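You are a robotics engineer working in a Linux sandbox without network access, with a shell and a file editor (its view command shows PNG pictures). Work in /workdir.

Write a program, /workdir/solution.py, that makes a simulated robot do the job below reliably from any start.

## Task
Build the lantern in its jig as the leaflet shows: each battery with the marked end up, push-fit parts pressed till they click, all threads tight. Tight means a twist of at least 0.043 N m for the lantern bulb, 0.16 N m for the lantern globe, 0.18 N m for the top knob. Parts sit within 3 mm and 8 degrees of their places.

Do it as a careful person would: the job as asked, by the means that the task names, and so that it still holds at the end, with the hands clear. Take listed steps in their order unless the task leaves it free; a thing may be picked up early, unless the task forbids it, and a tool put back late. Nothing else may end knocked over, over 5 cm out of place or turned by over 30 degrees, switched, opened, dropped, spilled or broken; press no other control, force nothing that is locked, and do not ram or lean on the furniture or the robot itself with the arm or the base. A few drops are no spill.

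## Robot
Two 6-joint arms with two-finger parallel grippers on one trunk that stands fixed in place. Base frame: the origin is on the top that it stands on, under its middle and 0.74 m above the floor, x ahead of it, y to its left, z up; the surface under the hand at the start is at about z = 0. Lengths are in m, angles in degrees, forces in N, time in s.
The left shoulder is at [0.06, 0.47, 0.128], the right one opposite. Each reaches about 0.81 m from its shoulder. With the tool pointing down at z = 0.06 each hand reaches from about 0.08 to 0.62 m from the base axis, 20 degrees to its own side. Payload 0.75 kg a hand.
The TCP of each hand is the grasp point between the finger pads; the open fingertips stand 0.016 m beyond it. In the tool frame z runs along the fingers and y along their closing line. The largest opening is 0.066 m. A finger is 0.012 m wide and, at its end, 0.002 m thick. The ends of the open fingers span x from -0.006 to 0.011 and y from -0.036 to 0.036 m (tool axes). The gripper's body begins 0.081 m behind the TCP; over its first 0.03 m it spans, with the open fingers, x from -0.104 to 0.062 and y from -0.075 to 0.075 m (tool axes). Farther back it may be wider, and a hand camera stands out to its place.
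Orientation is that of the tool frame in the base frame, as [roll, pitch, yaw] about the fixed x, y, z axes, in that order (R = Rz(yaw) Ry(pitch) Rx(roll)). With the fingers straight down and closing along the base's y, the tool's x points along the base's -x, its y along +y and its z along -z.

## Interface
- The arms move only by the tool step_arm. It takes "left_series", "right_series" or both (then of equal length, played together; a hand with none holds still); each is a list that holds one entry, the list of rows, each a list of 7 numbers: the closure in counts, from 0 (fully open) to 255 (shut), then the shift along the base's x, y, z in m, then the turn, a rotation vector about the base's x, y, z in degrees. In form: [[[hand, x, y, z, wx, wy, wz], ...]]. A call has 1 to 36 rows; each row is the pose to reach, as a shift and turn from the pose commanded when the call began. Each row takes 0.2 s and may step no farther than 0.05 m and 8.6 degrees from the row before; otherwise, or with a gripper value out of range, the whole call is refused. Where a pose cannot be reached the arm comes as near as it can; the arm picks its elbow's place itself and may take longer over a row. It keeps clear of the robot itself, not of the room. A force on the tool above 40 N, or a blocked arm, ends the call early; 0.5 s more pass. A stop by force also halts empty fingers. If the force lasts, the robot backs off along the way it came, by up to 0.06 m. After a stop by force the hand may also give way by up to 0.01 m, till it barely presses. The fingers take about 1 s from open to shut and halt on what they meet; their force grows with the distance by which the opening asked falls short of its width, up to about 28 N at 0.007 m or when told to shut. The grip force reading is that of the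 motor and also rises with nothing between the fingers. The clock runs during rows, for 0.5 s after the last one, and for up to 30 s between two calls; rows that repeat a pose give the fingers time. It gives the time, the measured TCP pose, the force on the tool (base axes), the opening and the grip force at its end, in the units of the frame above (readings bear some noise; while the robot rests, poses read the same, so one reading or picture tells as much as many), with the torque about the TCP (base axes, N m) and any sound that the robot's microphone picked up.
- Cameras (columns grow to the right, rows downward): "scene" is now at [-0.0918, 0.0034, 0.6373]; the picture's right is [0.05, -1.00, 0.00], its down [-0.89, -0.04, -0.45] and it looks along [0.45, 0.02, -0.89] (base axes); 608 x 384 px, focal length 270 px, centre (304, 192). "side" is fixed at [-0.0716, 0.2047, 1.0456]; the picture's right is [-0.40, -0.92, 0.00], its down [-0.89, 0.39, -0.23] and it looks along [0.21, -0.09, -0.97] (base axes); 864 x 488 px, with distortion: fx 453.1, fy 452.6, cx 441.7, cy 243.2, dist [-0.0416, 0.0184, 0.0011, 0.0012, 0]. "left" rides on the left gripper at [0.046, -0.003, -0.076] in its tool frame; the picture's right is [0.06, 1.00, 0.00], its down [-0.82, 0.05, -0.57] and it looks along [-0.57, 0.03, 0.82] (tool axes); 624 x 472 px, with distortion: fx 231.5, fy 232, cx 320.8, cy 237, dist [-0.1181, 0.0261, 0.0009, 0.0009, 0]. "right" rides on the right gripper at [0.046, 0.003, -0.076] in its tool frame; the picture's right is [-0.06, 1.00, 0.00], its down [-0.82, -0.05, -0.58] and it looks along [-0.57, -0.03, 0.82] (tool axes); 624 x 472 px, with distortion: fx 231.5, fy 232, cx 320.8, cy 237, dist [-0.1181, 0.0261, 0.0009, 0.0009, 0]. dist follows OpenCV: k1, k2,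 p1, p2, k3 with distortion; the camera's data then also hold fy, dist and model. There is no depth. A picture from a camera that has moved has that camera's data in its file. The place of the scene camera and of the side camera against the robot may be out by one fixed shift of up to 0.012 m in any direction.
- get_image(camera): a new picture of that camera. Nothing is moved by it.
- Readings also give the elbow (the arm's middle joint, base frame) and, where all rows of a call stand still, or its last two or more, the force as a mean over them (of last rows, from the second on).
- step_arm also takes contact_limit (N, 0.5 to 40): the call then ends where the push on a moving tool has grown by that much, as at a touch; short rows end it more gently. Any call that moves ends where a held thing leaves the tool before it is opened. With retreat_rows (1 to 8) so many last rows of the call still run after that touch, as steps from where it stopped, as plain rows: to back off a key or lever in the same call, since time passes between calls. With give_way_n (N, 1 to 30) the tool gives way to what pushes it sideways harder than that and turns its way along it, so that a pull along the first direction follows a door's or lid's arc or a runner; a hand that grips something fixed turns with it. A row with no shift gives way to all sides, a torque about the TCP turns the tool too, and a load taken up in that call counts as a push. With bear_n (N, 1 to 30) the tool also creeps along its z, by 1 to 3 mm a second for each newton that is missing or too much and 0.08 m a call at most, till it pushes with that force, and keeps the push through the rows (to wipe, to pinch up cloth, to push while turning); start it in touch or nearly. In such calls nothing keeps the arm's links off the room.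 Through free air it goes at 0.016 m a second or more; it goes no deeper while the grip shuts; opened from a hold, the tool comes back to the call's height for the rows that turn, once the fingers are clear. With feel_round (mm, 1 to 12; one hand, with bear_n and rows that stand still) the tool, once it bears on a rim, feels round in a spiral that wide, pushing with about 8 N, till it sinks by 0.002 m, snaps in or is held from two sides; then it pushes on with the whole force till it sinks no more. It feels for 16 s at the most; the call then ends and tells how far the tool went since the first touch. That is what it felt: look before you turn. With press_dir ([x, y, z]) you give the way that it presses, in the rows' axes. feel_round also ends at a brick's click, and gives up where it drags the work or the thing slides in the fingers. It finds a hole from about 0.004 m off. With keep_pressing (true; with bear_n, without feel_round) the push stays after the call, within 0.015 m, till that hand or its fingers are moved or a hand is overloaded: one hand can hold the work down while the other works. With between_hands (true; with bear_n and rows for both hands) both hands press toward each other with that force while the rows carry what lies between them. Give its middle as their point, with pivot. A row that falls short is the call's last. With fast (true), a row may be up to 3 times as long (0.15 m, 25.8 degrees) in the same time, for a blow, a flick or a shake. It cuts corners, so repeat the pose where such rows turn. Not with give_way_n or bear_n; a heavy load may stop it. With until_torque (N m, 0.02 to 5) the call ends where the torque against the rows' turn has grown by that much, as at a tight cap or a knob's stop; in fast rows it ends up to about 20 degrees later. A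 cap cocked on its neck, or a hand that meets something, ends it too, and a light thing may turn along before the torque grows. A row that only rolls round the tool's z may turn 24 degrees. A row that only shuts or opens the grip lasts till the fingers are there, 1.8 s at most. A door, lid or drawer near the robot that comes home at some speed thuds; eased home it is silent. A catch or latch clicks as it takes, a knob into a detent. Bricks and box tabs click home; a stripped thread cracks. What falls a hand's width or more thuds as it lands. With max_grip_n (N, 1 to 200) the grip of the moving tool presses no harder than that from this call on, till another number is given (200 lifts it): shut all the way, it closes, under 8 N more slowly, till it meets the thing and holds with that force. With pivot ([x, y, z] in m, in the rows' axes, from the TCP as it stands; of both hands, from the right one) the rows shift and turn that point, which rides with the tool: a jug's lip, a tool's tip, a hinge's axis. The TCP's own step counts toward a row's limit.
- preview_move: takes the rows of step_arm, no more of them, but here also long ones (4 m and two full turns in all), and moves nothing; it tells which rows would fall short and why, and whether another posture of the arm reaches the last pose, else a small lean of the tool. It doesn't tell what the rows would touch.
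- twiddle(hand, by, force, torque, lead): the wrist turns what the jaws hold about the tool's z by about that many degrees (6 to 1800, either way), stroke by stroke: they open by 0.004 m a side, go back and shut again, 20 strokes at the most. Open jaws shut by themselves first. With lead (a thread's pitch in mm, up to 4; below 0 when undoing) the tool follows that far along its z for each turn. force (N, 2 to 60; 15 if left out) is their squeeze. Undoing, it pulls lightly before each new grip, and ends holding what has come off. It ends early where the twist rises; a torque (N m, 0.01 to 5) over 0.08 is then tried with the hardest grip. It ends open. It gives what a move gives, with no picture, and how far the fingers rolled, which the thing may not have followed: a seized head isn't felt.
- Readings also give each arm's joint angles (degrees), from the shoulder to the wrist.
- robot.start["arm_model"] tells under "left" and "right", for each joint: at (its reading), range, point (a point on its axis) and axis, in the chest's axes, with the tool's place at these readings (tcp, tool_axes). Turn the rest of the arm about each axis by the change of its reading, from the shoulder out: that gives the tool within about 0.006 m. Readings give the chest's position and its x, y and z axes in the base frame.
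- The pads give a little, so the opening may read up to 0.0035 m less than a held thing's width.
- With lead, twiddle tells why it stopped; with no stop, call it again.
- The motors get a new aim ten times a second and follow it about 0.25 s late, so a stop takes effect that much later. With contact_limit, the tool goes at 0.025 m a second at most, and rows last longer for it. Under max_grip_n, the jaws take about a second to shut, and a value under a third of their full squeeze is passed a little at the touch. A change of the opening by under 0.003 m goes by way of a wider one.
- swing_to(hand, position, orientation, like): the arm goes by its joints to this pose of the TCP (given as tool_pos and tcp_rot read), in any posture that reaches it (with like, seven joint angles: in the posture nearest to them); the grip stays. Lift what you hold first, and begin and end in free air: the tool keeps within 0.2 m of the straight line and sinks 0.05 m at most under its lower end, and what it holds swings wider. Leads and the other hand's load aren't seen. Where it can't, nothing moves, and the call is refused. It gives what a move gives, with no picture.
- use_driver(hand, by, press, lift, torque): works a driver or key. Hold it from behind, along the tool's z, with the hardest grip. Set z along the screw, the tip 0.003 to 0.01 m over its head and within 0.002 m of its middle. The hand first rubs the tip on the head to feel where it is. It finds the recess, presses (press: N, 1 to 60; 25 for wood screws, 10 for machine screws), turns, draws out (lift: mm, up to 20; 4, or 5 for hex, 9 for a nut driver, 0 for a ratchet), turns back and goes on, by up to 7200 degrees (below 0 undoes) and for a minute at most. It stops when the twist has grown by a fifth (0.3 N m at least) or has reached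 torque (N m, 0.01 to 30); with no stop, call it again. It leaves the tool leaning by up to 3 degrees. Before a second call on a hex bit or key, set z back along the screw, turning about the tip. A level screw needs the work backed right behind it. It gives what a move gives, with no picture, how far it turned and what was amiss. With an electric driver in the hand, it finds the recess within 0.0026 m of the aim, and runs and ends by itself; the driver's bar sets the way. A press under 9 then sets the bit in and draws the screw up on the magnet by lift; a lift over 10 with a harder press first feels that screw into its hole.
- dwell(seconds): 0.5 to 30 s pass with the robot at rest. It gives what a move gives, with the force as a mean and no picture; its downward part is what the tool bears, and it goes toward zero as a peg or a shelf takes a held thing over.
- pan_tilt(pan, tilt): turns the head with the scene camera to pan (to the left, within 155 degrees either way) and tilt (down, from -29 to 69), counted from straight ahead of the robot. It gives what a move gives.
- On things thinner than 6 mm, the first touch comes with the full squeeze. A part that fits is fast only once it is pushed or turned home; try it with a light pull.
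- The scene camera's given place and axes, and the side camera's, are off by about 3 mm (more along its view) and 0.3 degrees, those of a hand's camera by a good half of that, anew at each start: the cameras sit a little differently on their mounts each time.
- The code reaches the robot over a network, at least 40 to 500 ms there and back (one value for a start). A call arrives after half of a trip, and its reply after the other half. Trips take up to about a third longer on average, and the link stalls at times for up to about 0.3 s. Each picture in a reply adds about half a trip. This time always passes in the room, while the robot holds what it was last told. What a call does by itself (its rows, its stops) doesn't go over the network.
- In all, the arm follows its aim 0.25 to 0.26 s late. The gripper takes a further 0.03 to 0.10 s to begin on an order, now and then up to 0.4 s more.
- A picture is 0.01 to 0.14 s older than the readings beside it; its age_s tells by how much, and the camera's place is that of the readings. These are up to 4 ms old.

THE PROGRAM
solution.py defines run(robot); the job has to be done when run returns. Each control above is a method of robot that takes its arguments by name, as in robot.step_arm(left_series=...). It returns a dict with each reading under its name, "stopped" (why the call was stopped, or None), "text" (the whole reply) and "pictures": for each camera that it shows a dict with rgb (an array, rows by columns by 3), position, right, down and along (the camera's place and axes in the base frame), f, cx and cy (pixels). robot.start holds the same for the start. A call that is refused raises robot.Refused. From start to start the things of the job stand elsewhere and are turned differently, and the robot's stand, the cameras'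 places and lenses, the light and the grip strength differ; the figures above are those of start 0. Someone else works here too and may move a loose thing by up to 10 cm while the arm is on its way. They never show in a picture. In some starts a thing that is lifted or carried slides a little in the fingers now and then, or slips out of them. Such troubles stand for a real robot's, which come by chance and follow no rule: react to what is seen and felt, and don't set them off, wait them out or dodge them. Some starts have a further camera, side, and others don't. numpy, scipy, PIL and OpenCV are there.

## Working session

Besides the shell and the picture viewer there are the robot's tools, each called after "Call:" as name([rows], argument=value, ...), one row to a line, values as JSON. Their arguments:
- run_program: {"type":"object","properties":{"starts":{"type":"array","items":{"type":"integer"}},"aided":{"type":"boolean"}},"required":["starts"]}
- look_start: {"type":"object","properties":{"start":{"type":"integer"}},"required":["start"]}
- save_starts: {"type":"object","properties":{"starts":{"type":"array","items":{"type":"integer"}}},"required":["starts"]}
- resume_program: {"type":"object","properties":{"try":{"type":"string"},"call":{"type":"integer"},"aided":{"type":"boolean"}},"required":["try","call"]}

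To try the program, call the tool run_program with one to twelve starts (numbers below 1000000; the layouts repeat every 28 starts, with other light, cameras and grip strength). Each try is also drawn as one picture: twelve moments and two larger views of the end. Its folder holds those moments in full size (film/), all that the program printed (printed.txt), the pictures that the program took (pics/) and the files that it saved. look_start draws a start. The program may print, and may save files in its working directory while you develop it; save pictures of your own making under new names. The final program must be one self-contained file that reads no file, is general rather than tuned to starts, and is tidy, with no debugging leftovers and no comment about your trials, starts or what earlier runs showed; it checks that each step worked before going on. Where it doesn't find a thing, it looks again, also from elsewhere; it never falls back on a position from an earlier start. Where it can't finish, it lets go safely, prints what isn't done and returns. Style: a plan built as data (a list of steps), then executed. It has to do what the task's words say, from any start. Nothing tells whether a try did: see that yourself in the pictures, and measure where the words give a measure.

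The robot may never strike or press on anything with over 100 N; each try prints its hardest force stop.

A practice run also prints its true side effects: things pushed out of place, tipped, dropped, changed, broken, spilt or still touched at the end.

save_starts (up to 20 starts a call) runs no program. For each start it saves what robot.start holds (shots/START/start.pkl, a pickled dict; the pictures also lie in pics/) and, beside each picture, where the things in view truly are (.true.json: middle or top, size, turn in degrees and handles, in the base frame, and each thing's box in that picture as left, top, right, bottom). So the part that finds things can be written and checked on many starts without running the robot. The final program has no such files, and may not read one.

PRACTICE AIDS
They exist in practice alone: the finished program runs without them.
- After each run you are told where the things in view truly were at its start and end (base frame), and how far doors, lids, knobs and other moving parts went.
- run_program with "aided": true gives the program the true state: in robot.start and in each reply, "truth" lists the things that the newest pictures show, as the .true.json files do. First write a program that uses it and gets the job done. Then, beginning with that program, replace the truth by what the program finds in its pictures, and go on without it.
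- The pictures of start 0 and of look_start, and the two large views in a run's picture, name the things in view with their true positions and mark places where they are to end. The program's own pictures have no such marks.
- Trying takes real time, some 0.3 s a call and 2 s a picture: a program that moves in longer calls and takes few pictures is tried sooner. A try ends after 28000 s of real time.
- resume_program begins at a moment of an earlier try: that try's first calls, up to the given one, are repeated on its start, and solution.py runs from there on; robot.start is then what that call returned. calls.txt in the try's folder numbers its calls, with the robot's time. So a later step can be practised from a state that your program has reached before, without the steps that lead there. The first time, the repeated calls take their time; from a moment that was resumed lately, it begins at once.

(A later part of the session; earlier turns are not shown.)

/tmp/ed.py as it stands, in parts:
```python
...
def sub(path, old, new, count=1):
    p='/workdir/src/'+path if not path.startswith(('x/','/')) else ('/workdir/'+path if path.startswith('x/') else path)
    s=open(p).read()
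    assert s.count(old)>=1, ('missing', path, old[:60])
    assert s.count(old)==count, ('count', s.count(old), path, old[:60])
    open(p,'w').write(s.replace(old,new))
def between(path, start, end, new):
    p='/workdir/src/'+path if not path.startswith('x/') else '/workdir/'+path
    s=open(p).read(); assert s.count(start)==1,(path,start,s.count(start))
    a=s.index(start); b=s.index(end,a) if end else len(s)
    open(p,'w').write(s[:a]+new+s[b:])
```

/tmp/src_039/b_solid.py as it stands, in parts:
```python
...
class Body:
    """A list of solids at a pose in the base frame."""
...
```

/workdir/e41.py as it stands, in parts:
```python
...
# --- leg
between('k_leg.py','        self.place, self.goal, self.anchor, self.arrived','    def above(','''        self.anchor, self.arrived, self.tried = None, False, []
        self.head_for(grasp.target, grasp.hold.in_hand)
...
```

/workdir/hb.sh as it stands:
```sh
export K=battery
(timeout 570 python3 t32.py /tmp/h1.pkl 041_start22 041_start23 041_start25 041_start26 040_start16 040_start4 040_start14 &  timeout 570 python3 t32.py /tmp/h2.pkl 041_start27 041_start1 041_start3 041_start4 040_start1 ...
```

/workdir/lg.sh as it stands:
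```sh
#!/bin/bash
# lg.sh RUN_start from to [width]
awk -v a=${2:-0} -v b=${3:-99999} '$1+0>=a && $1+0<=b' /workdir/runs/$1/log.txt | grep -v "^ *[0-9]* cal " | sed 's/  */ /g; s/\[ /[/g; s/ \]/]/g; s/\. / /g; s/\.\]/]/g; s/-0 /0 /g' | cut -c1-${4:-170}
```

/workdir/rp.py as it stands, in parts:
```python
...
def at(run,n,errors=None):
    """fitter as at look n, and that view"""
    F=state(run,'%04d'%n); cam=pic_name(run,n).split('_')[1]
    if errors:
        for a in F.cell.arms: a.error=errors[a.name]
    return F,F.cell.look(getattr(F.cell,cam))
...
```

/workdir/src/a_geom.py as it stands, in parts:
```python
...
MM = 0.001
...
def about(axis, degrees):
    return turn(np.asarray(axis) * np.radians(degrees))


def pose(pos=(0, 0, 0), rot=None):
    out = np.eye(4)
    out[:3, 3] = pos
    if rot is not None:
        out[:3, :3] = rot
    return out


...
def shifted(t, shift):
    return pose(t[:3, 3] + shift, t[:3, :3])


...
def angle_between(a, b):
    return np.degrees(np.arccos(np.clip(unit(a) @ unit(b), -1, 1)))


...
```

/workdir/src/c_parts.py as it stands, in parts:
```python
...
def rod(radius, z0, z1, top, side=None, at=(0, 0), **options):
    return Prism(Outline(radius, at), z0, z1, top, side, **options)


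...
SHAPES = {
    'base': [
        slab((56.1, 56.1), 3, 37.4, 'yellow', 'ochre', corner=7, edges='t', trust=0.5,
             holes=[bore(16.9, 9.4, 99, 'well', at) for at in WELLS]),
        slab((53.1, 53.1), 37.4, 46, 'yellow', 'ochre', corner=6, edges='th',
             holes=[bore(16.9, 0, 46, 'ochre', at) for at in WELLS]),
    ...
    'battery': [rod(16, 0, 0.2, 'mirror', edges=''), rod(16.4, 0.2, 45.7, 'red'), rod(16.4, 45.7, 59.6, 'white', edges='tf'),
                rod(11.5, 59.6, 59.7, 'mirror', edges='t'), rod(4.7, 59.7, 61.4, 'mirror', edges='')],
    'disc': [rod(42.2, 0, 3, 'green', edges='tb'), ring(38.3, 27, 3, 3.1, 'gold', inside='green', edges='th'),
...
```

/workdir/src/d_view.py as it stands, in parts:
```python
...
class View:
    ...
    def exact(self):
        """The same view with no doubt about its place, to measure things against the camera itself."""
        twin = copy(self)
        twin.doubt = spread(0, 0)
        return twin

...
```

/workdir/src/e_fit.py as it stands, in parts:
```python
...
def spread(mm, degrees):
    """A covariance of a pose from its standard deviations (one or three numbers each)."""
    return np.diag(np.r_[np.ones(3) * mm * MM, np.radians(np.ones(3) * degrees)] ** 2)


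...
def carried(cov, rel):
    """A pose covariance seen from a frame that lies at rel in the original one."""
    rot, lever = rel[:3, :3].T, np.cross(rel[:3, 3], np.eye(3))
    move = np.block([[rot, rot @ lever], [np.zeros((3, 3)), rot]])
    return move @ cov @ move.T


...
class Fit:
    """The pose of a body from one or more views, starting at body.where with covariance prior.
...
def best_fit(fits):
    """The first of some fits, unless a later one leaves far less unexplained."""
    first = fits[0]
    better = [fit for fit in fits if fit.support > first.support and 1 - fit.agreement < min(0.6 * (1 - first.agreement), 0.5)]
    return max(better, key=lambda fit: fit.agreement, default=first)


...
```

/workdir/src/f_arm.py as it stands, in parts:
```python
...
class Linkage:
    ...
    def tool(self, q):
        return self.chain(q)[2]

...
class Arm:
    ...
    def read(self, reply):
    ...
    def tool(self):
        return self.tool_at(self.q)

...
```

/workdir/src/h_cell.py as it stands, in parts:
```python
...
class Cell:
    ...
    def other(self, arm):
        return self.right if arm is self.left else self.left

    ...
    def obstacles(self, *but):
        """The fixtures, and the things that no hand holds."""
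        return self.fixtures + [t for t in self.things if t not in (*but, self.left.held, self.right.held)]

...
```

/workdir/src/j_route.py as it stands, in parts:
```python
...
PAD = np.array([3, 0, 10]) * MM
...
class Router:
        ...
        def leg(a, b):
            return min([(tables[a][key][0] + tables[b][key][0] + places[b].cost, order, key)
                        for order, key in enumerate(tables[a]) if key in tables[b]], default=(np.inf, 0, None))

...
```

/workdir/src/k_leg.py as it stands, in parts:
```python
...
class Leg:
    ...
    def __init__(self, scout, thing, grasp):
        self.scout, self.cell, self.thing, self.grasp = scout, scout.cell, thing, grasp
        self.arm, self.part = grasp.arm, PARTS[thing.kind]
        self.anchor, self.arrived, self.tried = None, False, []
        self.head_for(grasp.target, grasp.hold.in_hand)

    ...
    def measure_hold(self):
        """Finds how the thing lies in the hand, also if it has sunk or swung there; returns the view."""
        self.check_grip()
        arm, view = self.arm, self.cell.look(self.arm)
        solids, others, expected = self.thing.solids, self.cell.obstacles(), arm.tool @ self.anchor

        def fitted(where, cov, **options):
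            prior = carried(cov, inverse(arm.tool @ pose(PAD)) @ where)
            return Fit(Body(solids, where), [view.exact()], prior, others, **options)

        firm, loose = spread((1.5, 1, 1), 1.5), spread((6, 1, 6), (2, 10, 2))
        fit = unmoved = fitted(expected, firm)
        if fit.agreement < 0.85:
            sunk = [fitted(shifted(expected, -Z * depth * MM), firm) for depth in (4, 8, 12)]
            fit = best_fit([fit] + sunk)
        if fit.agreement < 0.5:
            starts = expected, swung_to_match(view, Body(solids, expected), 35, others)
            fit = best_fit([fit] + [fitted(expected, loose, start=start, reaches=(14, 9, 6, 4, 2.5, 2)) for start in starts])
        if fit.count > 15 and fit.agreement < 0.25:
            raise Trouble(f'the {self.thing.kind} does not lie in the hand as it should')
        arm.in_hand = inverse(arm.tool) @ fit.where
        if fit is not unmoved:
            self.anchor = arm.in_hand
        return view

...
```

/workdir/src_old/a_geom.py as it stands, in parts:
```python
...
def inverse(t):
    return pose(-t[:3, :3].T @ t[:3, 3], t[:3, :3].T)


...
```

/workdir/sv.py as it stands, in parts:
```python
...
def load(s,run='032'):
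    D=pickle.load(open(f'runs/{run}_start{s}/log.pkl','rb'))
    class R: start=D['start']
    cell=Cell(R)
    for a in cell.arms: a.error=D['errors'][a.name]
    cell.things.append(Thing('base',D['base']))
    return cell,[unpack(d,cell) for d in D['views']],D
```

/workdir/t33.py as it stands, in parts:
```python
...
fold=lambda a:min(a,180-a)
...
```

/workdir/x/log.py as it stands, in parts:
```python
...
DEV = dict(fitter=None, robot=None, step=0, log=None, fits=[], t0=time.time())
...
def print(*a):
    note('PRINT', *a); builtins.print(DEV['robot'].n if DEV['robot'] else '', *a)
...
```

```bash
cd /workdir; grep -h " lower False" runs/04[01]_start*/log.txt | wc -l; for r in runs/04[01]_start*; do awk -v r=${r#runs/} '/== STEP/{k=$5} / lower False/{s=$0; sub(/.*False/,"",s); sub(/lags.*/,"",s); gsub(/ +/," ",s); printf "%s %s %s %s\n", k, r, $1, s}' $r/log.txt; done | sed 's/\[ /[/; s/ \]/]/' | sort | awk '{k=$1; z=$NF; sub(/\]/,"",z); a[k]=a[k] " " z} END{for(k in a) print k ":" a[k]}' | cut -c1-900; cat t36.py
```

```text
235
battery: 32.4 32.7 33.3 32.5 33.1 33.1 33.4 30.7 33.1 33.8 35.1 30.6 31.1 30.2 32.6 34.2 30.2 33.2 33.4 33.6 33.1 33.1 33.5 32.7 33. 33.4 34.1 32.8 34.8 33.1 33.8 32.6 34.7 33.5 34.2 31.7 33.9 33.5 33.5 24.4 32.9 32.8 32.9 32.8 33.2 34.6 35.2 32.4 33.3 34.3 33.3 34.4 33.3 36.2 33. 33. 33.5 34.1 34.7 35. 34.6 33.1
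gasket: 4.7 9.6
tube: 6.2 7.8 7. 7.5 9. 7.4 9.8 7.4 9.2
handle: 9.9 9.8 8.3
cover: 6.4 5.3 6.7 -7.6 -7.6 -8. -7.2 -7.8 -8. -7.9 -7.5 -7.9 -7.8 -8.1 -7.9 -8.1 -7.9 -7.9 -8.1 -8. -7.7 -8. -7.9 -8.1 -8. -7.8 -7.9 -7.1 -7.9 -8.2 -8.1 -8.3 -8.2 -7.1 -8.2 -7.9 -8.1 -7.8 -8. -8. -7.9 -7.8 -7.7 -8. -7.6 -8. -7.1 -7.9 -7.8 -7.8 -7.9 -7.9 -7.8 -8.1 -7.1 -7.3 -7.6 -7.9 -7.7 -7.8 -7.9 -8.2 -7.9 -7.2 -7.9 -8. -8. -7.7 -7.8 -8. -7.7 -7.1 -7.8 -7.7 -7.6 -7.8 -8.3 -8.3 -7. -8.2 -5.5 -7.1 -8. -8.1 -8.1 -8.1 -7.9 -8.3 -7.9 -8. -8.2 -8. -7.9 -7.1 -7. -7.8 -8.1 -7.7 -8.2 -7.6 -8. -8. -8.1 -8.1 -8. -8.1 -8.2 -7.9 -7.9 -8.1 -8. -7.1 -7.9 -8. -8.2 -8. -8.1 -8.3 -8. -7.2 -8.2 -8.1 -7.2 -8. -7.3 -7.9 -7.9 -8.2 -8.2 -7.5 -7.8 -8.3 -7.9 -7.7 -8. -7.1 -7.8 -8. -7.3 -7.6 -7.3 -7.9 -5.5 -8.2 -7.6 -7.2 -7.4
button: 7.6 7.6 9.4 8.8 8.1 8.1
bar: 12.7 13.1 12.5 6.4 10.5 8.8
from rp import *
DEV['log']=open('/dev/null','w')
for a in sys.argv[1:]:
    run,n=a.split(':'); F,v=at(run,int(n)); leg=F.leg; arm=leg.arm; truth=DEV['robot'].truth
    exp=arm.tool@leg.grasp.hold.in_hand; o=F.cell.obstacles(); P=arm.tool@pose(PAD)
    t=min([t for t in truth if t['name']==NAMES[leg.thing.kind]],key=lambda t:np.linalg.norm(t['centre']-exp[:3,3]-Z*.03))
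    out=[]
    for ang in (-16,-8,0,8,16,24):
        w=P@pose(rot=about(Y,ang))@inverse(P)@exp
        f=Fit(Body(leg.thing.solids,w),[v.exact()],carried(spread((2,1,2),(.6,3,.6)),inverse(P)@w),o)
        out.append('%.0f a%.2f/%d L%.2f |'%(angle_between(f.where[:3,2],Z),f.agreement,f.count,likeness(Body(leg.thing.solids,f.where),[v],o)[0]))
    print(a[1:],'lean',leg.grasp.hold.lean,'true',t['tilt'],'|',' '.join(out))
```

```bash
cd /workdir; ./lg.sh 041_start24 0 330 200 | grep -n "STEP\|lower\|hold\|base\|confirm\|PRINT" | sed -n 1,50p; cat t32.py t33.py
```

```text
31: 62 == STEP 0 battery clock 135 real 325 cpu 62
32: 62 LEG battery left hold 0 lean 0 cost 1.5 [340 288 -0] t0 y-33 -> SEAT cpu 3
34: 71 hold [-0.9 0.4 0.6] [0.3 0.6 0] a0.97/59 w 31.7
35: 74 hold [-0.7 0.3 0.4] [1.3 2.6 0] a0.86/54 w 31.7
36: 74 base [-0.4 0.2 0][0 0 0.3] a0.91/97 seen [-0.1 0 0.8]
38: 81 lower True [0.2 -0.6 0.7] lags -1.7:0N -0.4:2N 0.8:5N 1.2:2N 2.0:2N 
39: 84 base [0.1 -0.3 -0][0 0 -0.2] a0.99/199 seen [0.4 -0.7 0.1]
40: 84 confirm True [0.6 -0.3 -1.1][-0.1 0 0] a1.00/56
41: 84 == STEP 1 battery clock 189 real 390 cpu 66
42: 84 LEG battery left hold 0 lean 0 cost 1.5 [140 214 -0] t0 y-72 -> SEAT cpu 2
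44: 94 hold [0.1 0.3 0.2] [0.1 0.1 -0] a0.79/58 a0.79/57 a0.67/59 a0.63/57 w 31.5
45: 98 hold [-0.3 0.6 1.2] [-1.1 -2.6 -0] a0.84/62 a0.75/54 a0.56/55 a0.46/55 w 31.5
46: 98 base [0.3 0 0][0 0 -0.1] a0.84/316 seen [0 -0.3 0.2]
48: 106 lower False [3.1 -2.2 33] lags 0.4:10N 4.3:13N 6.3:16N 
49: 108 hold [-0.9 0.5 1.1] [0.4 0.2 -0] a0.83/59 a0.42/62 a0.56/62 a0.51/58 w 31.5
50: 108 base [0 0.1 0][0 0 -0] a0.90/305 seen [0.1 -0.3 0.3]
52: 113 lower False [1.7 -1.5 33.4] lags 0.4:7N 5.1:13N 7.3:12N 
53: 115 hold [-1.1 0.5 0.9] [0.5 1.6 -0] a0.74/56 a0.46/58 a0.50/63 a0.50/60 w 31.5
54: 115 base [0 -0.1 0][0 0 -0] a0.86/309 seen [-0.2 -0.2 0.1]
56: 121 lower False [2 -1.3 34.1] lags -0.0:6N 4.7:8N 6.9:12N 
57: 123 hold [-1 0.4 0.8] [0 2.5 -0] a0.72/54 a0.52/57 a0.54/61 a0.53/56 w 31.5
58: 123 base [0 -0.1 -0][0 0 0.1] a0.88/310 seen [-0.2 -0.2 -0]
60: 130 lower False [2.7 -1.8 32.8] lags 0.5:4N 4.5:14N 6.2:14N 
61: 132 hold [0.8 -0.3 -1.3] [-0.5 1.5 -0] a0.58/52 a0.43/55 a0.43/57 a0.46/55 w 31.5
62: 132 base [0.1 0 -0][0 0 -0] a0.84/318 seen [-0.1 -0.2 -0]
64: 135 lower False [-0.3 -1.9 34.8] lags 1.4:12N 6.3:15N 
65: 137 hold [-2.4 0.3 2] [-0.3 11.6 0] SLID a0.50/52 a0.40/55 a0.45/54 a0.49/55 a0.87/44 a0.82/44 w 31.5
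66: 137 base [0 0 0][0 0 0] a0.93/302 seen [-0.1 -0.1 0.2]
68: 142 lower False [1.6 -0.7 33.1] lags -0.2:2N 4.4:8N 6.4:13N 
69: 144 hold [-2.5 0.3 1.9] [-0.1 13.8 -0] a0.72/44 a0.68/44 a0.58/50 a0.46/50 w 31.5
70: 144 base [0 -0.1 -0][0 0 0] a0.93/245 seen [0 -0.3 -0.2]
72: 151 lower False [0.7 -2.2 33.8] lags 0.2:0N 4.0:12N 6.3:15N 
73: 153 hold [-2.6 0.3 1.8] [0.2 15 -0] a0.79/43 a0.51/51 a0.63/51 a0.55/51 w 31.5
74: 153 base [-0.1 0.1 -0][0 0 0] a0.98/234 seen [-0.1 0 -0.1]
76: 158 lower False [1.4 -2.1 32.6] lags 1.0:0N 4.4:8N 6.3:10N 
77: 159 PRINT battery: the battery meets something on its way down
79: 162 hold [-2.1 0.1 -0.3] [1.5 17.5 -0.2] a0.47/46 a0.49/49 a0.56/50 a0.36/52 a0.56/49 a0.59/48 w 31.5
81: 168 lower True [0.7 -1.4 0.6] lags 0.1:11N 2.6:8N 
83: 171 LEG battery left hold 1 lean 15 cost 1.7 [139 218 -1] t0 y-73 -> SEAT cpu 1
85: 182 hold [-0.4 0.3 -0.9] [0 0.1 0] a0.74/45 a0.68/48 a0.73/51 a0.69/51 w 31.5
86: 187 hold [-1.1 0.4 0.7] [-1.5 -1.8 0.4] a0.72/47 a0.62/45 a0.48/51 a0.48/52 w 31.5
87: 187 base [-0.1 0 -0][0 0 0] a0.95/246 seen [-0.1 -0.1 -0.1]
89: 192 lower False [1 -1 34.7] lags 0.3:3N 5.3:7N 7.5:11N 
90: 194 hold [-1.7 0.3 1.2] [0 -0.4 0] a0.70/45 a0.45/54 a0.54/53 a0.45/53 w 31.5
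91: 194 base [0.1 -0.1 0][0 0 0] a0.91/251 seen [0 -0.2 0.1]
93: 198 lower False [2.3 -1.6 33.5] lags 1.4:7N 5.8:12N 7.9:12N 
94: 200 hold [-2.2 0.3 1.3] [-0.4 3.8 0.1] a0.82/47 a0.67/51 a0.65/51 a0.53/51 w 31.5
95: 200 base [0 0.1 -0][0 0 -0] a0.99/230 seen [0 -0.1 -0.1]
97: 205 lower False [2.1 -1.5 34.2] lags 0.0:2N 4.3:9N 6.6:10N 
98: 207 hold [-2.3 0.3 1.4] [-0.5 4.8 0.1] a0.76/46 a0.66/51 a0.67/52 a0.55/56 w 31.5
"""hold benchmark: tilt as measured against the truth; usage t32.py out runs..."""
from rp import *
import pickle as pk
kinds=os.environ.get('K'); res=[]
for run in sys.argv[2:]:
    log=open(f'/workdir/runs/{run}/log.txt').read().split('\n')
    ns=[int(l.split()[0]) for l in log if len(l.split())>1 and l.split()[1]=='hold']
    prev=None; ns=[n for n in ns if n<330 or not kinds=='battery']
    for n in ns:
        F=state(run,'%04d'%n); leg=F.leg
        if kinds and leg.thing.kind not in kinds.split(','): continue
        F,v=at(run,n); leg=F.leg; arm=leg.arm; truth=DEV['robot'].truth or []
        if prev and prev[0]==leg.grasp.source.where.tobytes()+bytes([leg.grasp.number]): leg.anchor,arm.in_hand=prev[1:]
        F.cell.look=lambda arm:v; DEV['log']=open('/dev/null','w'); LAST.clear(); bad=0
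        try: leg.measure_hold()
        except Trouble as t: bad=1
        prev=leg.grasp.source.where.tobytes()+bytes([leg.grasp.number]),leg.anchor,arm.in_hand
        b=Body(leg.thing.solids,arm.tool@arm.in_hand)
        tr=[t for t in truth if t['name']==NAMES[leg.thing.kind] and np.linalg.norm(t['centre']-b.ball[0])<.03]
        if not tr: continue
        res.append(dict(run=run,n=n,kind=leg.thing.kind,lean=leg.grasp.hold.lean,mine=angle_between(b.where[:3,2],Z),true=tr[0]['tilt'],off=(b.ball[0]-tr[0]['centre'])/MM,agree=[f.agreement for f in LAST],bad=bad))
pk.dump(res,open(sys.argv[1],'wb'))
import pickle,sys,numpy as np,collections
R=sum([pickle.load(open(f,'rb')) for f in sys.argv[1:]],[])
fold=lambda a:min(a,180-a)
for k in dict.fromkeys(r['kind'] for r in R):
    rr=[r for r in R if r['kind']==k]; e=np.array([abs(fold(r['mine'])-fold(r['true'])) for r in rr])
    print('%-8s n%3d mean %.1f >3:%d >5:%d bad %d'%(k,len(rr),e.mean(),(e>3).sum(),(e>5).sum(),sum(r['bad'] for r in rr)),' '.join('%s:%d(%.0f/%d)'%(r['run'][1:].replace('_start','_'),r['n'],fold(r['mine']),fold(r['true'])) for r,x in zip(rr,e) if x>4)[:330])
rr=[r for r in R if r['kind']=='battery']
for l in sorted({r['lean'] for r in rr}):
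    x=[r for r in rr if r['lean']==l]; e=np.array([abs(fold(r['mine'])-fold(r['true'])) for r in x]); print(l,len(x),'mean %.1f >3:%d'%(e.mean(),(e>3).sum()),end=' | ')
```

```bash
cd /workdir; cat > t37.py <<'E'
import glob,re,collections
D=collections.defaultdict(list)
for f in sorted(glob.glob('runs/0[34][019]_start*/log.txt')):
    kind=None; seat=False
    for l in open(f):
        w=l.split()
        if len(w)>2 and w[1]=='LEG': kind=w[2]; seat='SEAT' in l
        if len(w)>2 and w[1] in('REFUGE','WAY'): seat=False
        if len(w)>2 and w[1]=='lower' and w[2]=='True' and seat:
            lags=[float(a) for a in re.findall(r'(-?[\d.]+):-?\d+N',l)]
            D[kind].append(lags)
for k,v in D.items():
    print(k,len(v),'high early lag:',[x for x in v if len(x)>2 and max(x[:-2])>3.2][:9])
E
python3 t37.py | cut -c1-520; cat rp.py | head -40; cat t28.py
```

```text
battery 99 high early lag: [[1.6, 2.5, 3.4, 3.4, 3.5, 0.9, 1.2, 1.7, 0.8, 3.5], [0.8, 4.0, 5.6, 3.0, 2.9, 2.6, 2.8, 1.9, 2.8, 2.7, 3.4], [2.4, 4.6, 2.8, 1.7, 3.8, 2.1, 2.4, 2.7, 3.2], [0.3, 5.2, 3.5, 4.3, 2.9, 3.7, 2.2, 3.3, 3.2, 3.9], [1.0, 3.9, 5.9, 1.8, 0.8, 1.5, 1.5, 1.7], [1.8, 3.0, 1.6, 2.7, 2.6, 2.6, 3.4, 2.4, 2.3, 2.4], [-1.2, 2.9, 3.6, 3.8, 3.0, 3.3, 3.8, 2.6, 2.7, 3.7, 5.1, 3.5], [1.8, 0.4, 0.5, 4.0, 0.7, 2.6], [-0.5, 0.7, 2.0, 3.4, 3.5, 4.2]]
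disc 24 high early lag: []
cover 23 high early lag: [[0.7, 4.1, 1.4, 2.3], [0.0, 4.6, 5.9, 6.9, 5.7, 7.3, 8.9], [0.8, 4.1, 0.8, 2.4]]
cone 23 high early lag: [[-0.0, 1.7, 3.4, 0.8, 2.8]]
button 22 high early lag: [[1.6, 3.5, 0.4, 1.4, 3.1], [1.6, 3.7, 2.8, 1.0, 2.7], [2.6, 4.8, 0.4, 2.9, 4.8]]
bulb 22 high early lag: []
tube 23 high early lag: [[3.3, 0.1, 2.5, 4.2, 6.9], [1.4, 4.6, 2.0, 2.9]]
gasket 22 high early lag: []
globe 22 high early lag: []
bar 85 high early lag: [[2.0, 4.0, 3.6, 2.6, 3.6], [0.4, 3.9, 3.7, 3.3, 3.2], [1.9, 2.6, 4.1, 3.4, 3.0, 4.0], [2.7, 4.2, 3.0, 2.5, 3.7], [3.8, 3.2, 3.1, 3.5, 5.1], [1.2, 1.5, 1.8, 2.0, 3.4, 5.7, 7.6], [3.1, 3.2, 3.5, 4.2, 4.0, 4.3, 6.3, 7.6], [1.5, 2.4, 4.5, 2.5, 2.6, 4.0], [1.8, 3.4, 1.2, 1.6, 2.6]]
hood 19 high early lag: [[0.9, 3.6, 0.7, -0.3, -2.4, 0.1, 2.7], [1.8, 4.0, 1.7, -0.3, 0.6, 2.6, 2.5], [-0.1, 4.3, -0.5, -0.8, -1.5, 0.6, 2.9]]
washer 18 high early lag: [[0.3, 4.3, 4.0, 3.8, 4.2, 4.3, 4.7, 4.1], [1.5, 3.7, 0.2, 1.7, 1.4, 3.3], [2.4, 3.4, 5.6, 3.1, 1.2, 0.7, 0.8, 2.7], [0.0, 4.1, 2.8, 5.1, 4.7], [1.5, 3.1, 4.6, 1.5, 0.8, 0.3, 1.9], [1.5, 2.3, 4.8, 5.9, 2.9, 4.1, 3.3, 2.8, 2.9], [1.0, 4.3, 2.6, 2.2, 1.0, 1.2, 2.1]]
knob 17 high early lag: []
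handle 16 high early lag: [[1.9, 3.2, 4.8, 3.7, 3.4], [3.9, 1.2, 0.4, -1.1], [3.1, 3.6, 0.0, -0.2], [2.3, 4.7, 7.0, 9.3]]
# offline replay helpers
from geo0 import *
import json,os
exec(compile(open('/workdir/src/z_run.py').read(),'z','exec')); exec(compile(open('/workdir/x/log.py').read(),'log','exec'))
import builtins; print=builtins.print
NAMES = dict(battery='large battery', disc='contact disc', cone='reflector cone', tube='diffuser tube', gasket='globe gasket', hood='lantern hood', washer='sealing washer', cover='battery cover',
             button='switch button', bulb='lantern bulb', globe='lantern globe', bar='guard bar', knob='top knob', handle='carrying handle', rack='bar holder', stand='handle', base='lantern tub', leaflet='lantern leaflet')
class Fake(Proxy):
    offline=1
    def __init__(s): s.n=0; s.clock=0; s.truth=None; s.Refused=KeyError
    def get_image(s,camera): return dict(pictures={camera:picture(s.run,s.n)})
def pic_name(run,n):
    fs_=sorted((int(f.split('_')[0]),f[:-4]) for f in os.listdir(f'/workdir/runs/{run}/pics') if f.endswith(('left.png','right.png')))
    L=looks(run); return fs_[len(fs_)-len(L)+L.index(n)][1]
def picture(run,n):
    f=f'/workdir/runs/{run}/pics/'+pic_name(run,n); d=json.load(open(f+'.json')); d['rgb']=cv2.imread(f+'.png')[...,::-1]; return d
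def state(run,name):
    DEV['robot']=r=Fake(); r.run=run; st=restore(f'/workdir/runs/{run}/snap/{name}.pkl'); r.truth=st['truth']; return st['fitter']
def looks(run): return sorted(int(f[:4]) for f in os.listdir(f'/workdir/runs/{run}/snap') if f[0].isdigit())
def at(run,n,errors=None):
    """fitter as at look n, and that view"""
    F=state(run,'%04d'%n); cam=pic_name(run,n).split('_')[1]
    if errors:
        for a in F.cell.arms: a.error=errors[a.name]
    return F,F.cell.look(getattr(F.cell,cam))
def survey(run):
    F=state(run,'step00'); end=DEV['robot'].n; E={a.name:a.error for a in F.cell.arms}
    views=[at(run,n,E)[1] for n in looks(run) if n<=end]
    return state(run,'step00'),views
def crop(v,body,others=(),size=300,pad=14):
    e=Edges(v,body,others)
    if len(e)<2: return [np.zeros((9,9,3),np.uint8)]*2
    box=np.r_[e.pixels.min(0)-pad,e.pixels.max(0)+pad]
    return [draw(v,[],size/(box[2:]-box[:2]).max(),box),show(v,body,others,size=size,pad=pad)]
from rp import *
ims=[]
for a in sys.argv[1:]:
    run,n=a.split(':'); F,v=at(run,int(n)); leg=F.leg; arm=leg.arm
    tr=[t for t in DEV['robot'].truth if t['name']==NAMES[leg.thing.kind]]
    F.cell.look=lambda arm:v
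    try: leg.measure_hold()
    except Trouble as t: print(t)
    o=F.cell.obstacles(); b=Body(leg.thing.solids,arm.tool@arm.in_hand)
    t=min(tr,key=lambda t:np.linalg.norm(t['centre']-b.ball[0]))
    print(n,'mine',(b.ball[0]/MM).round(1),'axis',np.degrees(b.where[:2,2]).round(1),'truth',t['centre'],t['tilt'],t['foot_top_z'],'base',xyz(F.cell.base.where))
    e2=Edges(v,b,o); v.hands.append(b); e3=Edges(v,group(F.cell.lantern()),[])
    box=np.r_[e2.pixels.min(0)-45,e2.pixels.max(0)+45]; sc=420/(box[2:]-box[:2]).max()
    ims+=[draw(v,[],sc,box),draw(v,[(e2.pixels,(255,0,255)),(e3.pixels,(255,0,0))],sc,box)]
sheet(ims,4)
```

```bash
cd /workdir; cat > t38.py <<'E'
from rp import *
DEV['log']=open('/dev/null','w')
S=[]
for run in ['041_start22','041_start23','041_start25','041_start26','041_start27','041_start1']:
    log=open(f'/workdir/runs/{run}/log.txt').read().split('\n')
    ns=[int(l.split()[0]) for l in log if len(l.split())>1 and l.split()[1]=='hold'][:8]
    for n in ns:
        F,v=at(run,n); leg=F.leg
        if leg.thing.kind!='battery': continue
        w=leg.arm.tool@leg.arm.in_hand
        if w[2,2]<0.9: continue
        S.append((v,w,F.cell.obstacles(),leg.arm.tool@pose(PAD)))
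print(len(S))
base=list(SHAPES['battery'])
for r,z in [(None,0),(10.5,59.7),(10.8,59.7),(11.1,59.7),(11.5,59.7),(10.8,60.2),(11.1,60.2),(11.5,60.2),(11.5,60.8),(12,60.8)]:
    sol=base[:3]+([rod(r,59.6,z,'mirror',edges='t')] if r else [])+base[4:]
    fs_=[Fit(Body(sol,w),[v.exact()],carried(spread((1.5,1,1),1.5),inverse(P)@w),o) for v,w,o,P in S]
    print(r,z,'%.3f'%np.mean([f.agreement for f in fs_]),'support %.1f'%np.mean([f.support for f in fs_]),'tilt %.2f'%np.mean([angle_between(f.where[:3,2],Z) for f in fs_]))
E
timeout 550 python3 t38.py
```

```text
36
None 0 0.753 support 49.2 tilt 1.02
10.5 59.7 0.629 support 61.5 tilt 1.00
10.8 59.7 0.700 support 68.4 tilt 0.88
11.1 59.7 0.736 support 70.9 tilt 0.90
11.5 59.7 0.654 support 63.9 tilt 0.91
10.8 60.2 0.743 support 72.5 tilt 0.99
11.1 60.2 0.747 support 71.2 tilt 0.94
11.5 60.2 0.665 support 64.9 tilt 0.92
11.5 60.8 0.651 support 59.8 tilt 1.08
12 60.8 0.571 support 53.0 tilt 1.00
```

```bash
cd /workdir; cat ed.py; python3 - <<'E'
from ed import *
sub('src/c_parts.py',"rod(11.5, 59.6, 59.7, 'mirror', edges='t'), rod(4.7, 59.7, 61.4, 'mirror', edges='')","rod(10.95, 59.6, 60.1, 'mirror', edges='t'), rod(4.7, 60.1, 61.4, 'mirror', edges='')")
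s=open('t32.py').read()
s=s.replace("prev=None; ns=","bump={int(l.split()[0]) for l,m in zip([l for l in log if len(l.split())>1 and l.split()[1] in('hold','lower','LEG')][1:],[l for l in log if len(l.split())>1 and l.split()[1] in('hold','lower','LEG')]) if 'lower False' in m}\n    prev=None; ns=")
s=s.replace("try: leg.measure_hold()","leg.bumped=n in bump\n        try: leg.measure_hold()").replace("bad=bad))","bad=bad,bump=n in bump))")
open('t32.py','w').write(s)
s=open('t33.py').read()
s+="\nprint()\nfor b in (0,1):\n    e=np.array([abs(fold(r['mine'])-fold(r['true'])) for r in R if r['bump']==b]); print('bump',b,len(e),'mean %.2f >2:%d >3:%d >5:%d'%(e.mean(),(e>2).sum(),(e>3).sum(),(e>5).sum()))\n"
open('t33.py','w').write(s)
E
bash hb.sh
```

```text
import sys
def sub(path, old, new, count=1):
    p='/workdir/src/'+path if not path.startswith(('x/','/')) else ('/workdir/'+path if path.startswith('x/') else path)
    s=open(p).read()
    assert s.count(old)>=1, ('missing', path, old[:60])
    assert s.count(old)==count, ('count', s.count(old), path, old[:60])
    open(p,'w').write(s.replace(old,new))
def between(path, start, end, new):
    p='/workdir/src/'+path if not path.startswith('x/') else '/workdir/'+path
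    s=open(p).read(); assert s.count(start)==1,(path,start,s.count(start))
    a=s.index(start); b=s.index(end,a) if end else len(s)
    open(p,'w').write(s[:a]+new+s[b:])
battery  n249 mean 3.8 >3:65 >5:55 bad 9 41_23:132(82/87) 41_25:107(3/9) 41_25:115(2/11) 41_25:123(3/12) 41_25:132(2/14) 41_25:144(1/16) 41_25:153(1/18) 41_25:160(15/4) 40_16:147(1/11) 40_16:155(2/12) 40_16:164(2/21) 40_16:173(1/25) 40_16:184(3/21) 40_16:195(2/17) 40_16:199(1/18) 40_4:116(5/14) 40_4:122(1/10) 40_4:132(1/16) 40_4:140(3/19) 40_4:147(2/22) 40_4:159(2/25) 
-45 22 mean 3.8 >3:3 | -38 39 mean 1.7 >3:4 | -15 2 mean 2.0 >3:0 | 0 116 mean 5.8 >3:52 | 15 18 mean 4.5 >3:6 | 45 38 mean 0.5 >3:0 | 52 6 mean 0.5 >3:0 | 60 4 mean 0.8 >3:0 | 90 4 mean 0.3 >3:0 | Traceback (most recent call last):
  File "<stdin>", line 2, in <module>
  File "/workdir/ed.py", line 4, in sub
    s=open(p).read()
      ~~~~^^^
FileNotFoundError: [Errno 2] No such file or directory: '/workdir/src/src/c_parts.py'
```

```bash
cd /workdir; python3 - <<'E'
from ed import *
sub('c_parts.py',"rod(11.5, 59.6, 59.7, 'mirror', edges='t'), rod(4.7, 59.7, 61.4, 'mirror', edges='')","rod(10.95, 59.6, 60.1, 'mirror', edges='t'), rod(4.7, 60.1, 61.4, 'mirror', edges='')")
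s=open('t32.py').read()
s=s.replace("prev=None; ns=","bump={int(l.split()[0]) for l,m in zip([l for l in log if len(l.split())>1 and l.split()[1] in('hold','lower','LEG')][1:],[l for l in log if len(l.split())>1 and l.split()[1] in('hold','lower','LEG')]) if 'lower False' in m}\n    prev=None; ns=")
s=s.replace("try: leg.measure_hold()","leg.bumped=n in bump\n        try: leg.measure_hold()").replace("bad=bad))","bad=bad,bump=n in bump))")
open('t32.py','w').write(s)
s=open('t33.py').read()
s+="\nprint()\nfor b in (0,1):\n    e=np.array([abs(fold(r['mine'])-fold(r['true'])) for r in R if r['bump']==b]); print('bump',b,len(e),'mean %.2f >2:%d >3:%d >5:%d'%(e.mean(),(e>2).sum(),(e>3).sum(),(e>5).sum()))\n"
open('t33.py','w').write(s)
between('k_leg.py',"        solids, others, expected = self.thing.solids","        if fit.agreement < 0.5:\n            starts",'''        solids, others = self.thing.solids, self.cell.obstacles()
        expected, pad = arm.tool @ self.anchor, arm.tool @ pose(PAD)

        def fitted(where, cov, **options):
            return Fit(Body(solids, where), [view.exact()], carried(cov, inverse(pad) @ where), others, **options)

        firm, hinged, loose = spread((1.5, 1, 1), (0.6, 1, 1.5)), spread((2, 1, 2), (0.6, 3, 0.6)), spread((6, 1, 6), (2, 10, 2))
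        fit = unmoved = fitted(expected, firm)
        if fit.agreement < 0.85:
            sunk = [fitted(shifted(expected, -Z * depth * MM), firm) for depth in (4, 8, 12)]
            fit = best_fit([fit] + sunk)
        if self.bumped:
            swung = [fitted(pad @ pose(rot=about(Y, degrees)) @ inverse(pad) @ expected, hinged) for degrees in (-8, 0, 8, 16)]
            fit = max([fit] + swung, key=lambda other: other.agreement + 0.05 * (other is fit))
''')
sub('k_leg.py',"self.anchor, self.arrived, self.tried = None, False, []","self.anchor, self.arrived, self.bumped, self.tried = None, False, False, []")
E
bash hb.sh
```

```text
battery  n249 mean 0.9 >3:6 >5:3 bad 1 40_14:197(4/0) 41_24:290(90/62) 41_24:298(88/63) 41_24:301(7/20)
-45 22 mean 3.4 >3:3 | -38 39 mean 1.3 >3:3 | -15 2 mean 1.9 >3:0 | 0 116 mean 0.4 >3:0 | 15 18 mean 0.5 >3:0 | 45 38 mean 0.5 >3:0 | 52 6 mean 0.7 >3:0 | 60 4 mean 0.6 >3:0 | 90 4 mean 0.5 >3:0 | 
bump 0 187 mean 0.95 >2:17 >3:5 >5:3
bump 1 62 mean 0.54 >2:2 >3:1 >5:0
```

```bash
cd /workdir; export K=tube,bar,button,gasket,handle,cone,bulb,washer,knob,disc,hood,globe; (timeout 570 python3 t32.py /tmp/h1.pkl 041_start22 041_start23 041_start25 041_start26 040_start16  &  timeout 570 python3 t32.py /tmp/h2.pkl 041_start27 041_start1 041_start3 041_start4 040_start17 040_start20; wait); python3 t33.py /tmp/h1.pkl /tmp/h2.pkl
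```

```text
disc     n 22 mean 0.4 >3:0 >5:0 bad 0 
cone     n 31 mean 0.4 >3:0 >5:0 bad 0 
button   n 32 mean 2.2 >3:5 >5:5 bad 0 41_23:365(17/2) 41_23:373(17/1) 41_23:380(16/1) 41_27:389(6/1) 41_27:398(8/1)
bulb     n 36 mean 1.0 >3:0 >5:0 bad 0 
tube     n 36 mean 0.7 >3:0 >5:0 bad 0 
gasket   n 36 mean 0.6 >3:0 >5:0 bad 0 
globe    n 47 mean 0.4 >3:0 >5:0 bad 0 
bar      n 44 mean 0.6 >3:0 >5:0 bad 0 
hood     n 20 mean 0.4 >3:0 >5:0 bad 0 
washer   n 20 mean 0.9 >3:0 >5:0 bad 0 

bump 0 316 mean 0.59 >2:4 >3:0 >5:0
bump 1 8 mean 7.59 >2:5 >3:5 >5:5
```

```bash
cd /workdir; python3 - <<'E'
from ed import *
sub('k_leg.py',"        if self.bumped:\n","        if self.bumped and self.part.tips > 20:\n")
E
for r in runs/0[34][0189]_start*; do awk -v r=${r#runs/} '/== STEP/{k=$5} / lower False/{if(k!="battery"&&k!="button"&&k!="gasket") c[k]++} END{for(k in c) printf "%s:%s:%d ", r,k,c[k]}' $r/log.txt; done; echo; cat > /tmp/sel.py <<'E'
s=open('/workdir/t32.py').read()
s=s.replace("    for n in ns:\n","    for n in sorted(bump&set(ns))[:14]:\n")
open('/workdir/t39.py','w').write(s)
E
python3 /tmp/sel.py; export K=tube,bar,handle,cover,globe; L=$(ls -d runs/0[34][0189]_start* | sed 's/runs.//' | grep -v 041_start24); timeout 570 python3 t39.py /tmp/h1.pkl $L 2>&1 | tail -3; python3 - <<'E'
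import pickle
for r in pickle.load(open('/tmp/h1.pkl','rb')): print(r['run'][1:].replace('_start','_'),r['n'],r['kind'],r['lean'],'%.1f/%d'%(r['mine'],r['true']),' '.join('%.2f'%a for a in r['agree']))
E
```

```text
038_start1:bar:2 038_start11:cover:1 038_start11:bar:9 038_start3:bar:9 038_start5:handle:2 038_start5:bar:1 038_start7:tube:1 038_start7:bar:12 039_start0:bar:1 039_start13:tube:2 039_start18:washer:1 039_start19:bulb:1 039_start2:handle:8 040_start16:tube:1 040_start16:cover:3 040_start16:bar:4 040_start21:tube:8 041_start1:bar:1 041_start23:bar:1 041_start24:cover:144 041_start25:handle:2 041_start26:handle:1 
    log=open(f'/workdir/runs/{run}/log.txt').read().split('\n')
        ~~~~^^^^^^^^^^^^^^^^^^^^^^^^^^^^^^^^
FileNotFoundError: [Errno 2] No such file or directory: '/workdir/runs/030_start0/log.txt'
41_22 227 disc 0 2.4/3 0.89
41_22 230 disc 0 1.8/2 0.82 0.82 0.74 0.48
41_22 279 cone 0 0.3/0 0.88
41_22 282 cone 0 0.3/1 0.86
41_22 303 button 0 0.8/0 0.95
41_22 307 button 0 0.8/1 0.84 0.74 0.54 0.32
41_22 323 bulb 0 1.4/0 0.96
41_22 326 bulb 0 1.4/2 0.88
41_22 385 tube 0 0.7/1 0.75 0.74 0.33 0.31
41_22 387 tube 0 0.9/1 0.75 0.73 0.29 0.31
41_22 391 tube 0 0.2/1 0.71 0.72 0.30 0.27
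41_22 407 gasket 15 0.7/0 1.00
41_22 409 gasket 15 0.6/1 1.00
41_22 412 gasket 15 0.4/1 0.83 0.56 0.42 0.07
41_22 435 globe 45 0.7/0 0.66 0.18 0.13 0.08
41_22 437 globe 45 0.4/1 0.39 0.24 0.18 0.18 0.70 0.70
41_22 453 globe 0 0.3/0 0.97
41_22 455 globe 0 0.2/0 0.88
41_22 459 globe 0 0.3/1 0.95
41_22 504 bar 0 0.3/0 0.96
41_22 510 bar 0 1.3/0 0.92
41_22 530 bar 15 0.7/1 0.80 0.58 0.69 0.64
41_22 534 bar 15 0.2/0 0.98
41_22 604 hood 0 0.4/0 0.83 0.82 0.45 0.27
41_22 607 hood 0 0.3/1 0.80 0.80 0.48 0.26
41_22 627 washer 0 1.7/0 0.82 0.86 0.78 0.31
41_22 633 washer 0 1.0/2 0.94
41_23 236 disc 0 0.3/0 0.88
41_23 239 disc 0 0.5/0 0.93
41_23 307 cone 0 0.2/0 0.79 0.37 0.19 0.16
41_23 309 cone 0 1.5/2 0.87
41_23 328 cone 0 0.7/1 0.85
41_23 332 cone 0 0.8/1 0.86
41_23 354 button -45 0.9/0 0.97
41_23 359 button -45 0.7/1 0.79 0.73 0.35 0.37
41_23 365 button -45 16.6/2 0.75 0.57 0.48 0.32 0.84 0.75 0.56 0.99
41_23 373 button -45 16.7/1 0.96 0.75 1.00 0.92 0.88
41_23 380 button -45 16.4/1 0.95 0.75 0.94 0.91 0.75
41_23 399 bulb 30 1.0/1 0.69 0.14 0.12 0.13
41_23 401 bulb 30 0.6/1 0.75 0.05 0.05 0.09
41_23 422 bulb 0 1.7/2 0.87
41_23 426 bulb 0 0.7/2 0.89
41_23 479 tube 0 0.4/0 0.80 0.81 0.46 0.24
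41_23 481 tube 0 0.8/1 0.78 0.77 0.51 0.32
41_23 486 tube 0 0.2/1 0.71 0.69 0.35 0.31
41_23 505 gasket 45 0.7/0 0.95
41_23 507 gasket 45 1.1/1 0.98
41_23 511 gasket 45 0.3/0 0.88
41_23 533 globe 0 0.4/0 0.92
41_23 535 globe 0 2.5/3 0.94
41_23 538 globe 0 0.3/0 0.96
41_23 611 bar 30 0.1/0 0.66 0.72 0.64 0.46
41_23 615 bar 30 0.6/1 0.84 0.77 0.72 0.60
41_23 634 bar 30 0.1/0 0.69 0.65 0.54 0.47
41_23 638 bar 30 0.6/0 0.74 0.78 0.76 0.65
41_23 691 hood 0 0.2/0 0.81 0.81 0.54 0.24
41_23 696 hood 0 0.7/1 0.81 0.82 0.39 0.23
41_23 717 washer 45 0.4/0 0.96
41_23 722 washer 45 0.6/1 0.88
41_25 289 disc 0 0.3/0 0.87
41_25 295 disc 0 0.4/0 0.89
41_25 341 cone 0 0.4/0 0.84 0.45 0.21 0.20
41_25 344 cone 0 0.3/0 0.86
41_25 367 button 0 0.1/0 0.89
41_25 373 button 0 0.4/0 0.94
41_25 396 bulb 0 1.7/0 0.67 0.63 0.04 0.05
41_25 398 bulb 0 2.2/4 0.78 0.72 0.52 0.10
41_25 417 bulb 0 1.7/0 0.94
41_25 422 bulb 0 1.0/2 0.87
41_25 476 tube 0 0.5/0 0.67 0.63 0.33 0.29
41_25 478 tube 0 0.6/1 0.69 0.70 0.29 0.30
41_25 497 tube 0 0.8/0 0.78 0.73 0.41 0.27
41_25 499 tube 0 0.7/1 0.77 0.77 0.30 0.31
41_25 506 tube 0 0.5/0 0.75 0.72 0.30 0.29
41_25 528 gasket 0 1.1/0 0.99
41_25 530 gasket 0 0.8/2 0.99
41_25 545 gasket 0 0.6/0 0.99
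41_25 547 gasket 0 0.2/0 0.97
41_25 552 gasket 0 0.8/0 0.96
41_25 573 globe 0 0.2/0 0.98
41_25 575 globe 0 0.6/1 0.95
41_25 582 globe 0 0.3/0 0.95
41_25 668 bar 15 0.6/1 0.80 0.75 0.52 0.53
41_25 672 bar 15 0.3/0 0.84 0.67 0.67 0.69
41_25 696 bar 30 0.7/0 0.60 0.52 0.45 0.42
41_25 701 bar 30 1.5/1 0.90
41_25 777 hood 0 0.2/0 0.85 0.85 0.47 0.29
41_25 782 hood 0 0.4/0 0.82 0.82 0.58 0.23
41_25 810 washer 30 0.8/1 0.84 0.86 0.15 0.13
41_25 815 washer 30 0.6/1 0.94
41_26 209 disc 0 0.2/0 0.89
41_26 212 disc 0 0.2/0 0.90
41_26 254 cone 0 0.6/0 0.87
41_26 257 cone 0 1.1/1 0.84 0.34 0.30 0.33
41_26 277 button 45 0.5/0 0.91
41_26 282 button 45 0.1/1 0.94
41_26 302 bulb 15 0.5/0 0.60 0.10 0.12 0.24
41_26 304 bulb 15 1.9/2 0.77 0.11 0.17 0.19
41_26 320 bulb 0 1.4/1 0.83 0.82 0.66 0.21
41_26 323 bulb 0 1.5/3 0.75 0.72 0.31 0.34
41_26 376 tube 15 0.7/0 0.73 0.38 0.16 0.19
41_26 378 tube 15 0.6/1 0.81 0.32 0.25 0.24
41_26 383 tube 15 0.3/1 0.79 0.33 0.25 0.35
41_26 403 gasket 45 0.8/0 1.00
41_26 405 gasket 45 1.5/1 0.99
41_26 408 gasket 45 0.4/1 0.92
41_26 430 globe 0 0.8/0 0.98
41_26 432 globe 0 0.5/0 0.94
41_26 436 globe 0 0.6/0 0.99
41_26 505 bar 30 0.8/0 0.78 0.64 0.59 0.56
41_26 509 bar 30 1.0/1 0.77 0.73 0.62 0.67
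41_26 530 bar 30 1.7/1 0.71 0.60 0.39 0.45
41_26 536 bar 30 1.6/1 0.82 0.73 0.68 0.64
41_26 577 hood 0 0.5/0 0.83 0.75 0.50 0.22
41_26 581 hood 0 0.2/0 0.82 0.82 0.42 0.22
41_26 602 washer 45 0.4/1 0.91
41_26 606 washer 45 0.8/1 0.85
40_16 384 disc 0 0.4/0 0.87
40_16 387 disc 0 0.3/1 0.93
40_16 461 cone 0 0.5/0 0.91
40_16 464 cone 0 0.3/0 0.88
40_16 484 button 15 0.8/1 1.00
40_16 491 button 15 0.1/0 0.89
40_16 509 bulb 0 2.2/1 0.83 0.83 0.64 0.25
40_16 514 bulb 0 2.2/3 0.81 0.76 0.33 0.37
40_16 563 tube 15 0.2/0 0.80 0.63 0.30 0.19
40_16 565 tube 15 0.9/1 0.78 0.54 0.30 0.23
40_16 569 tube 15 0.4/0 0.72 0.46 0.33 0.26
40_16 578 tube 15 5.2/4 0.73 0.34 0.25 0.27 0.57 0.70 0.80 0.56
40_16 596 gasket 0 0.6/0 0.99
40_16 598 gasket 0 0.4/0 1.00
40_16 604 gasket 0 0.9/0 0.96
40_16 629 globe 0 0.4/0 0.82 0.82 0.40 0.40
40_16 631 globe 0 0.6/1 0.98
40_16 652 globe 0 0.4/0 0.99
40_16 654 globe 0 0.4/0 0.85
40_16 658 globe 0 0.8/0 0.89
40_16 706 bar 30 1.2/1 0.79 0.58 0.57 0.59
40_16 711 bar 30 0.1/0 0.69 0.64 0.50 0.46
40_16 732 bar 45 0.5/1 0.46 0.47 0.71 0.78
40_16 736 bar 45 0.2/0 0.79 0.74 0.55 0.55awk: fatal: cannot open file `runs/030_start0/log.txt' for reading: No such file or directory
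awk: fatal: cannot open file `runs/031_start0/log.txt' for reading: No such file or directory
```

```bash
cd /workdir; rm /tmp/h1.pkl; export K=tube,bar,handle,cover,globe; timeout 570 python3 t39.py /tmp/h1.pkl 039_start13 039_start2 040_start16 040_start21 041_start1 041_start23 041_start25 041_start26 2>&1 | tail -2; python3 - <<'E' | head -24
import pickle
for r in pickle.load(open('/tmp/h1.pkl','rb')): print(r['run'][1:].replace('_start','_'),r['n'],r['kind'],r['lean'],'%.1f/%d'%(r['mine'],r['true']),' '.join('%.2f'%a for a in r['agree']))
E
```

```text
39_13 497 tube 45 3.2/3 0.79 0.31 0.21 0.20 0.38 0.76 0.63 0.51
39_13 504 tube 45 2.2/1 0.40 0.21 0.21 0.15 0.36 0.80 0.65 0.43
40_16 422 cover 0 1.4/2 0.92 0.84 0.92 0.37 0.21
40_16 430 cover 0 0.3/0 0.92 0.80 0.92 0.37 0.17
40_16 441 cover 0 0.6/1 0.91 0.91 0.91 0.37 0.19
40_16 578 tube 15 5.2/4 0.73 0.34 0.25 0.27 0.57 0.70 0.80 0.56
40_21 485 tube 45 4.9/4 0.82 0.24 0.30 0.27 0.52 0.86 0.86 0.47
40_21 495 tube 45 4.5/2 0.79 0.32 0.19 0.24 0.40 0.91 0.91 0.83
40_21 504 tube 45 0.5/2 0.86 0.84 0.85 0.70 0.61
40_21 512 tube 45 1.3/1 0.82 0.38 0.25 0.21 0.82 0.82 0.70 0.71
40_21 522 tube 45 1.0/1 0.77 0.32 0.21 0.24 0.76 0.77 0.75 0.59
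40_21 528 tube 45 1.7/3 0.74 0.31 0.17 0.20 0.76 0.73 0.72 0.74
40_21 535 tube 45 1.0/3 0.79 0.40 0.23 0.23 0.81 0.76 0.85 0.75
40_21 546 tube 45 0.7/2 0.98 0.98 0.97 0.98 0.92
```

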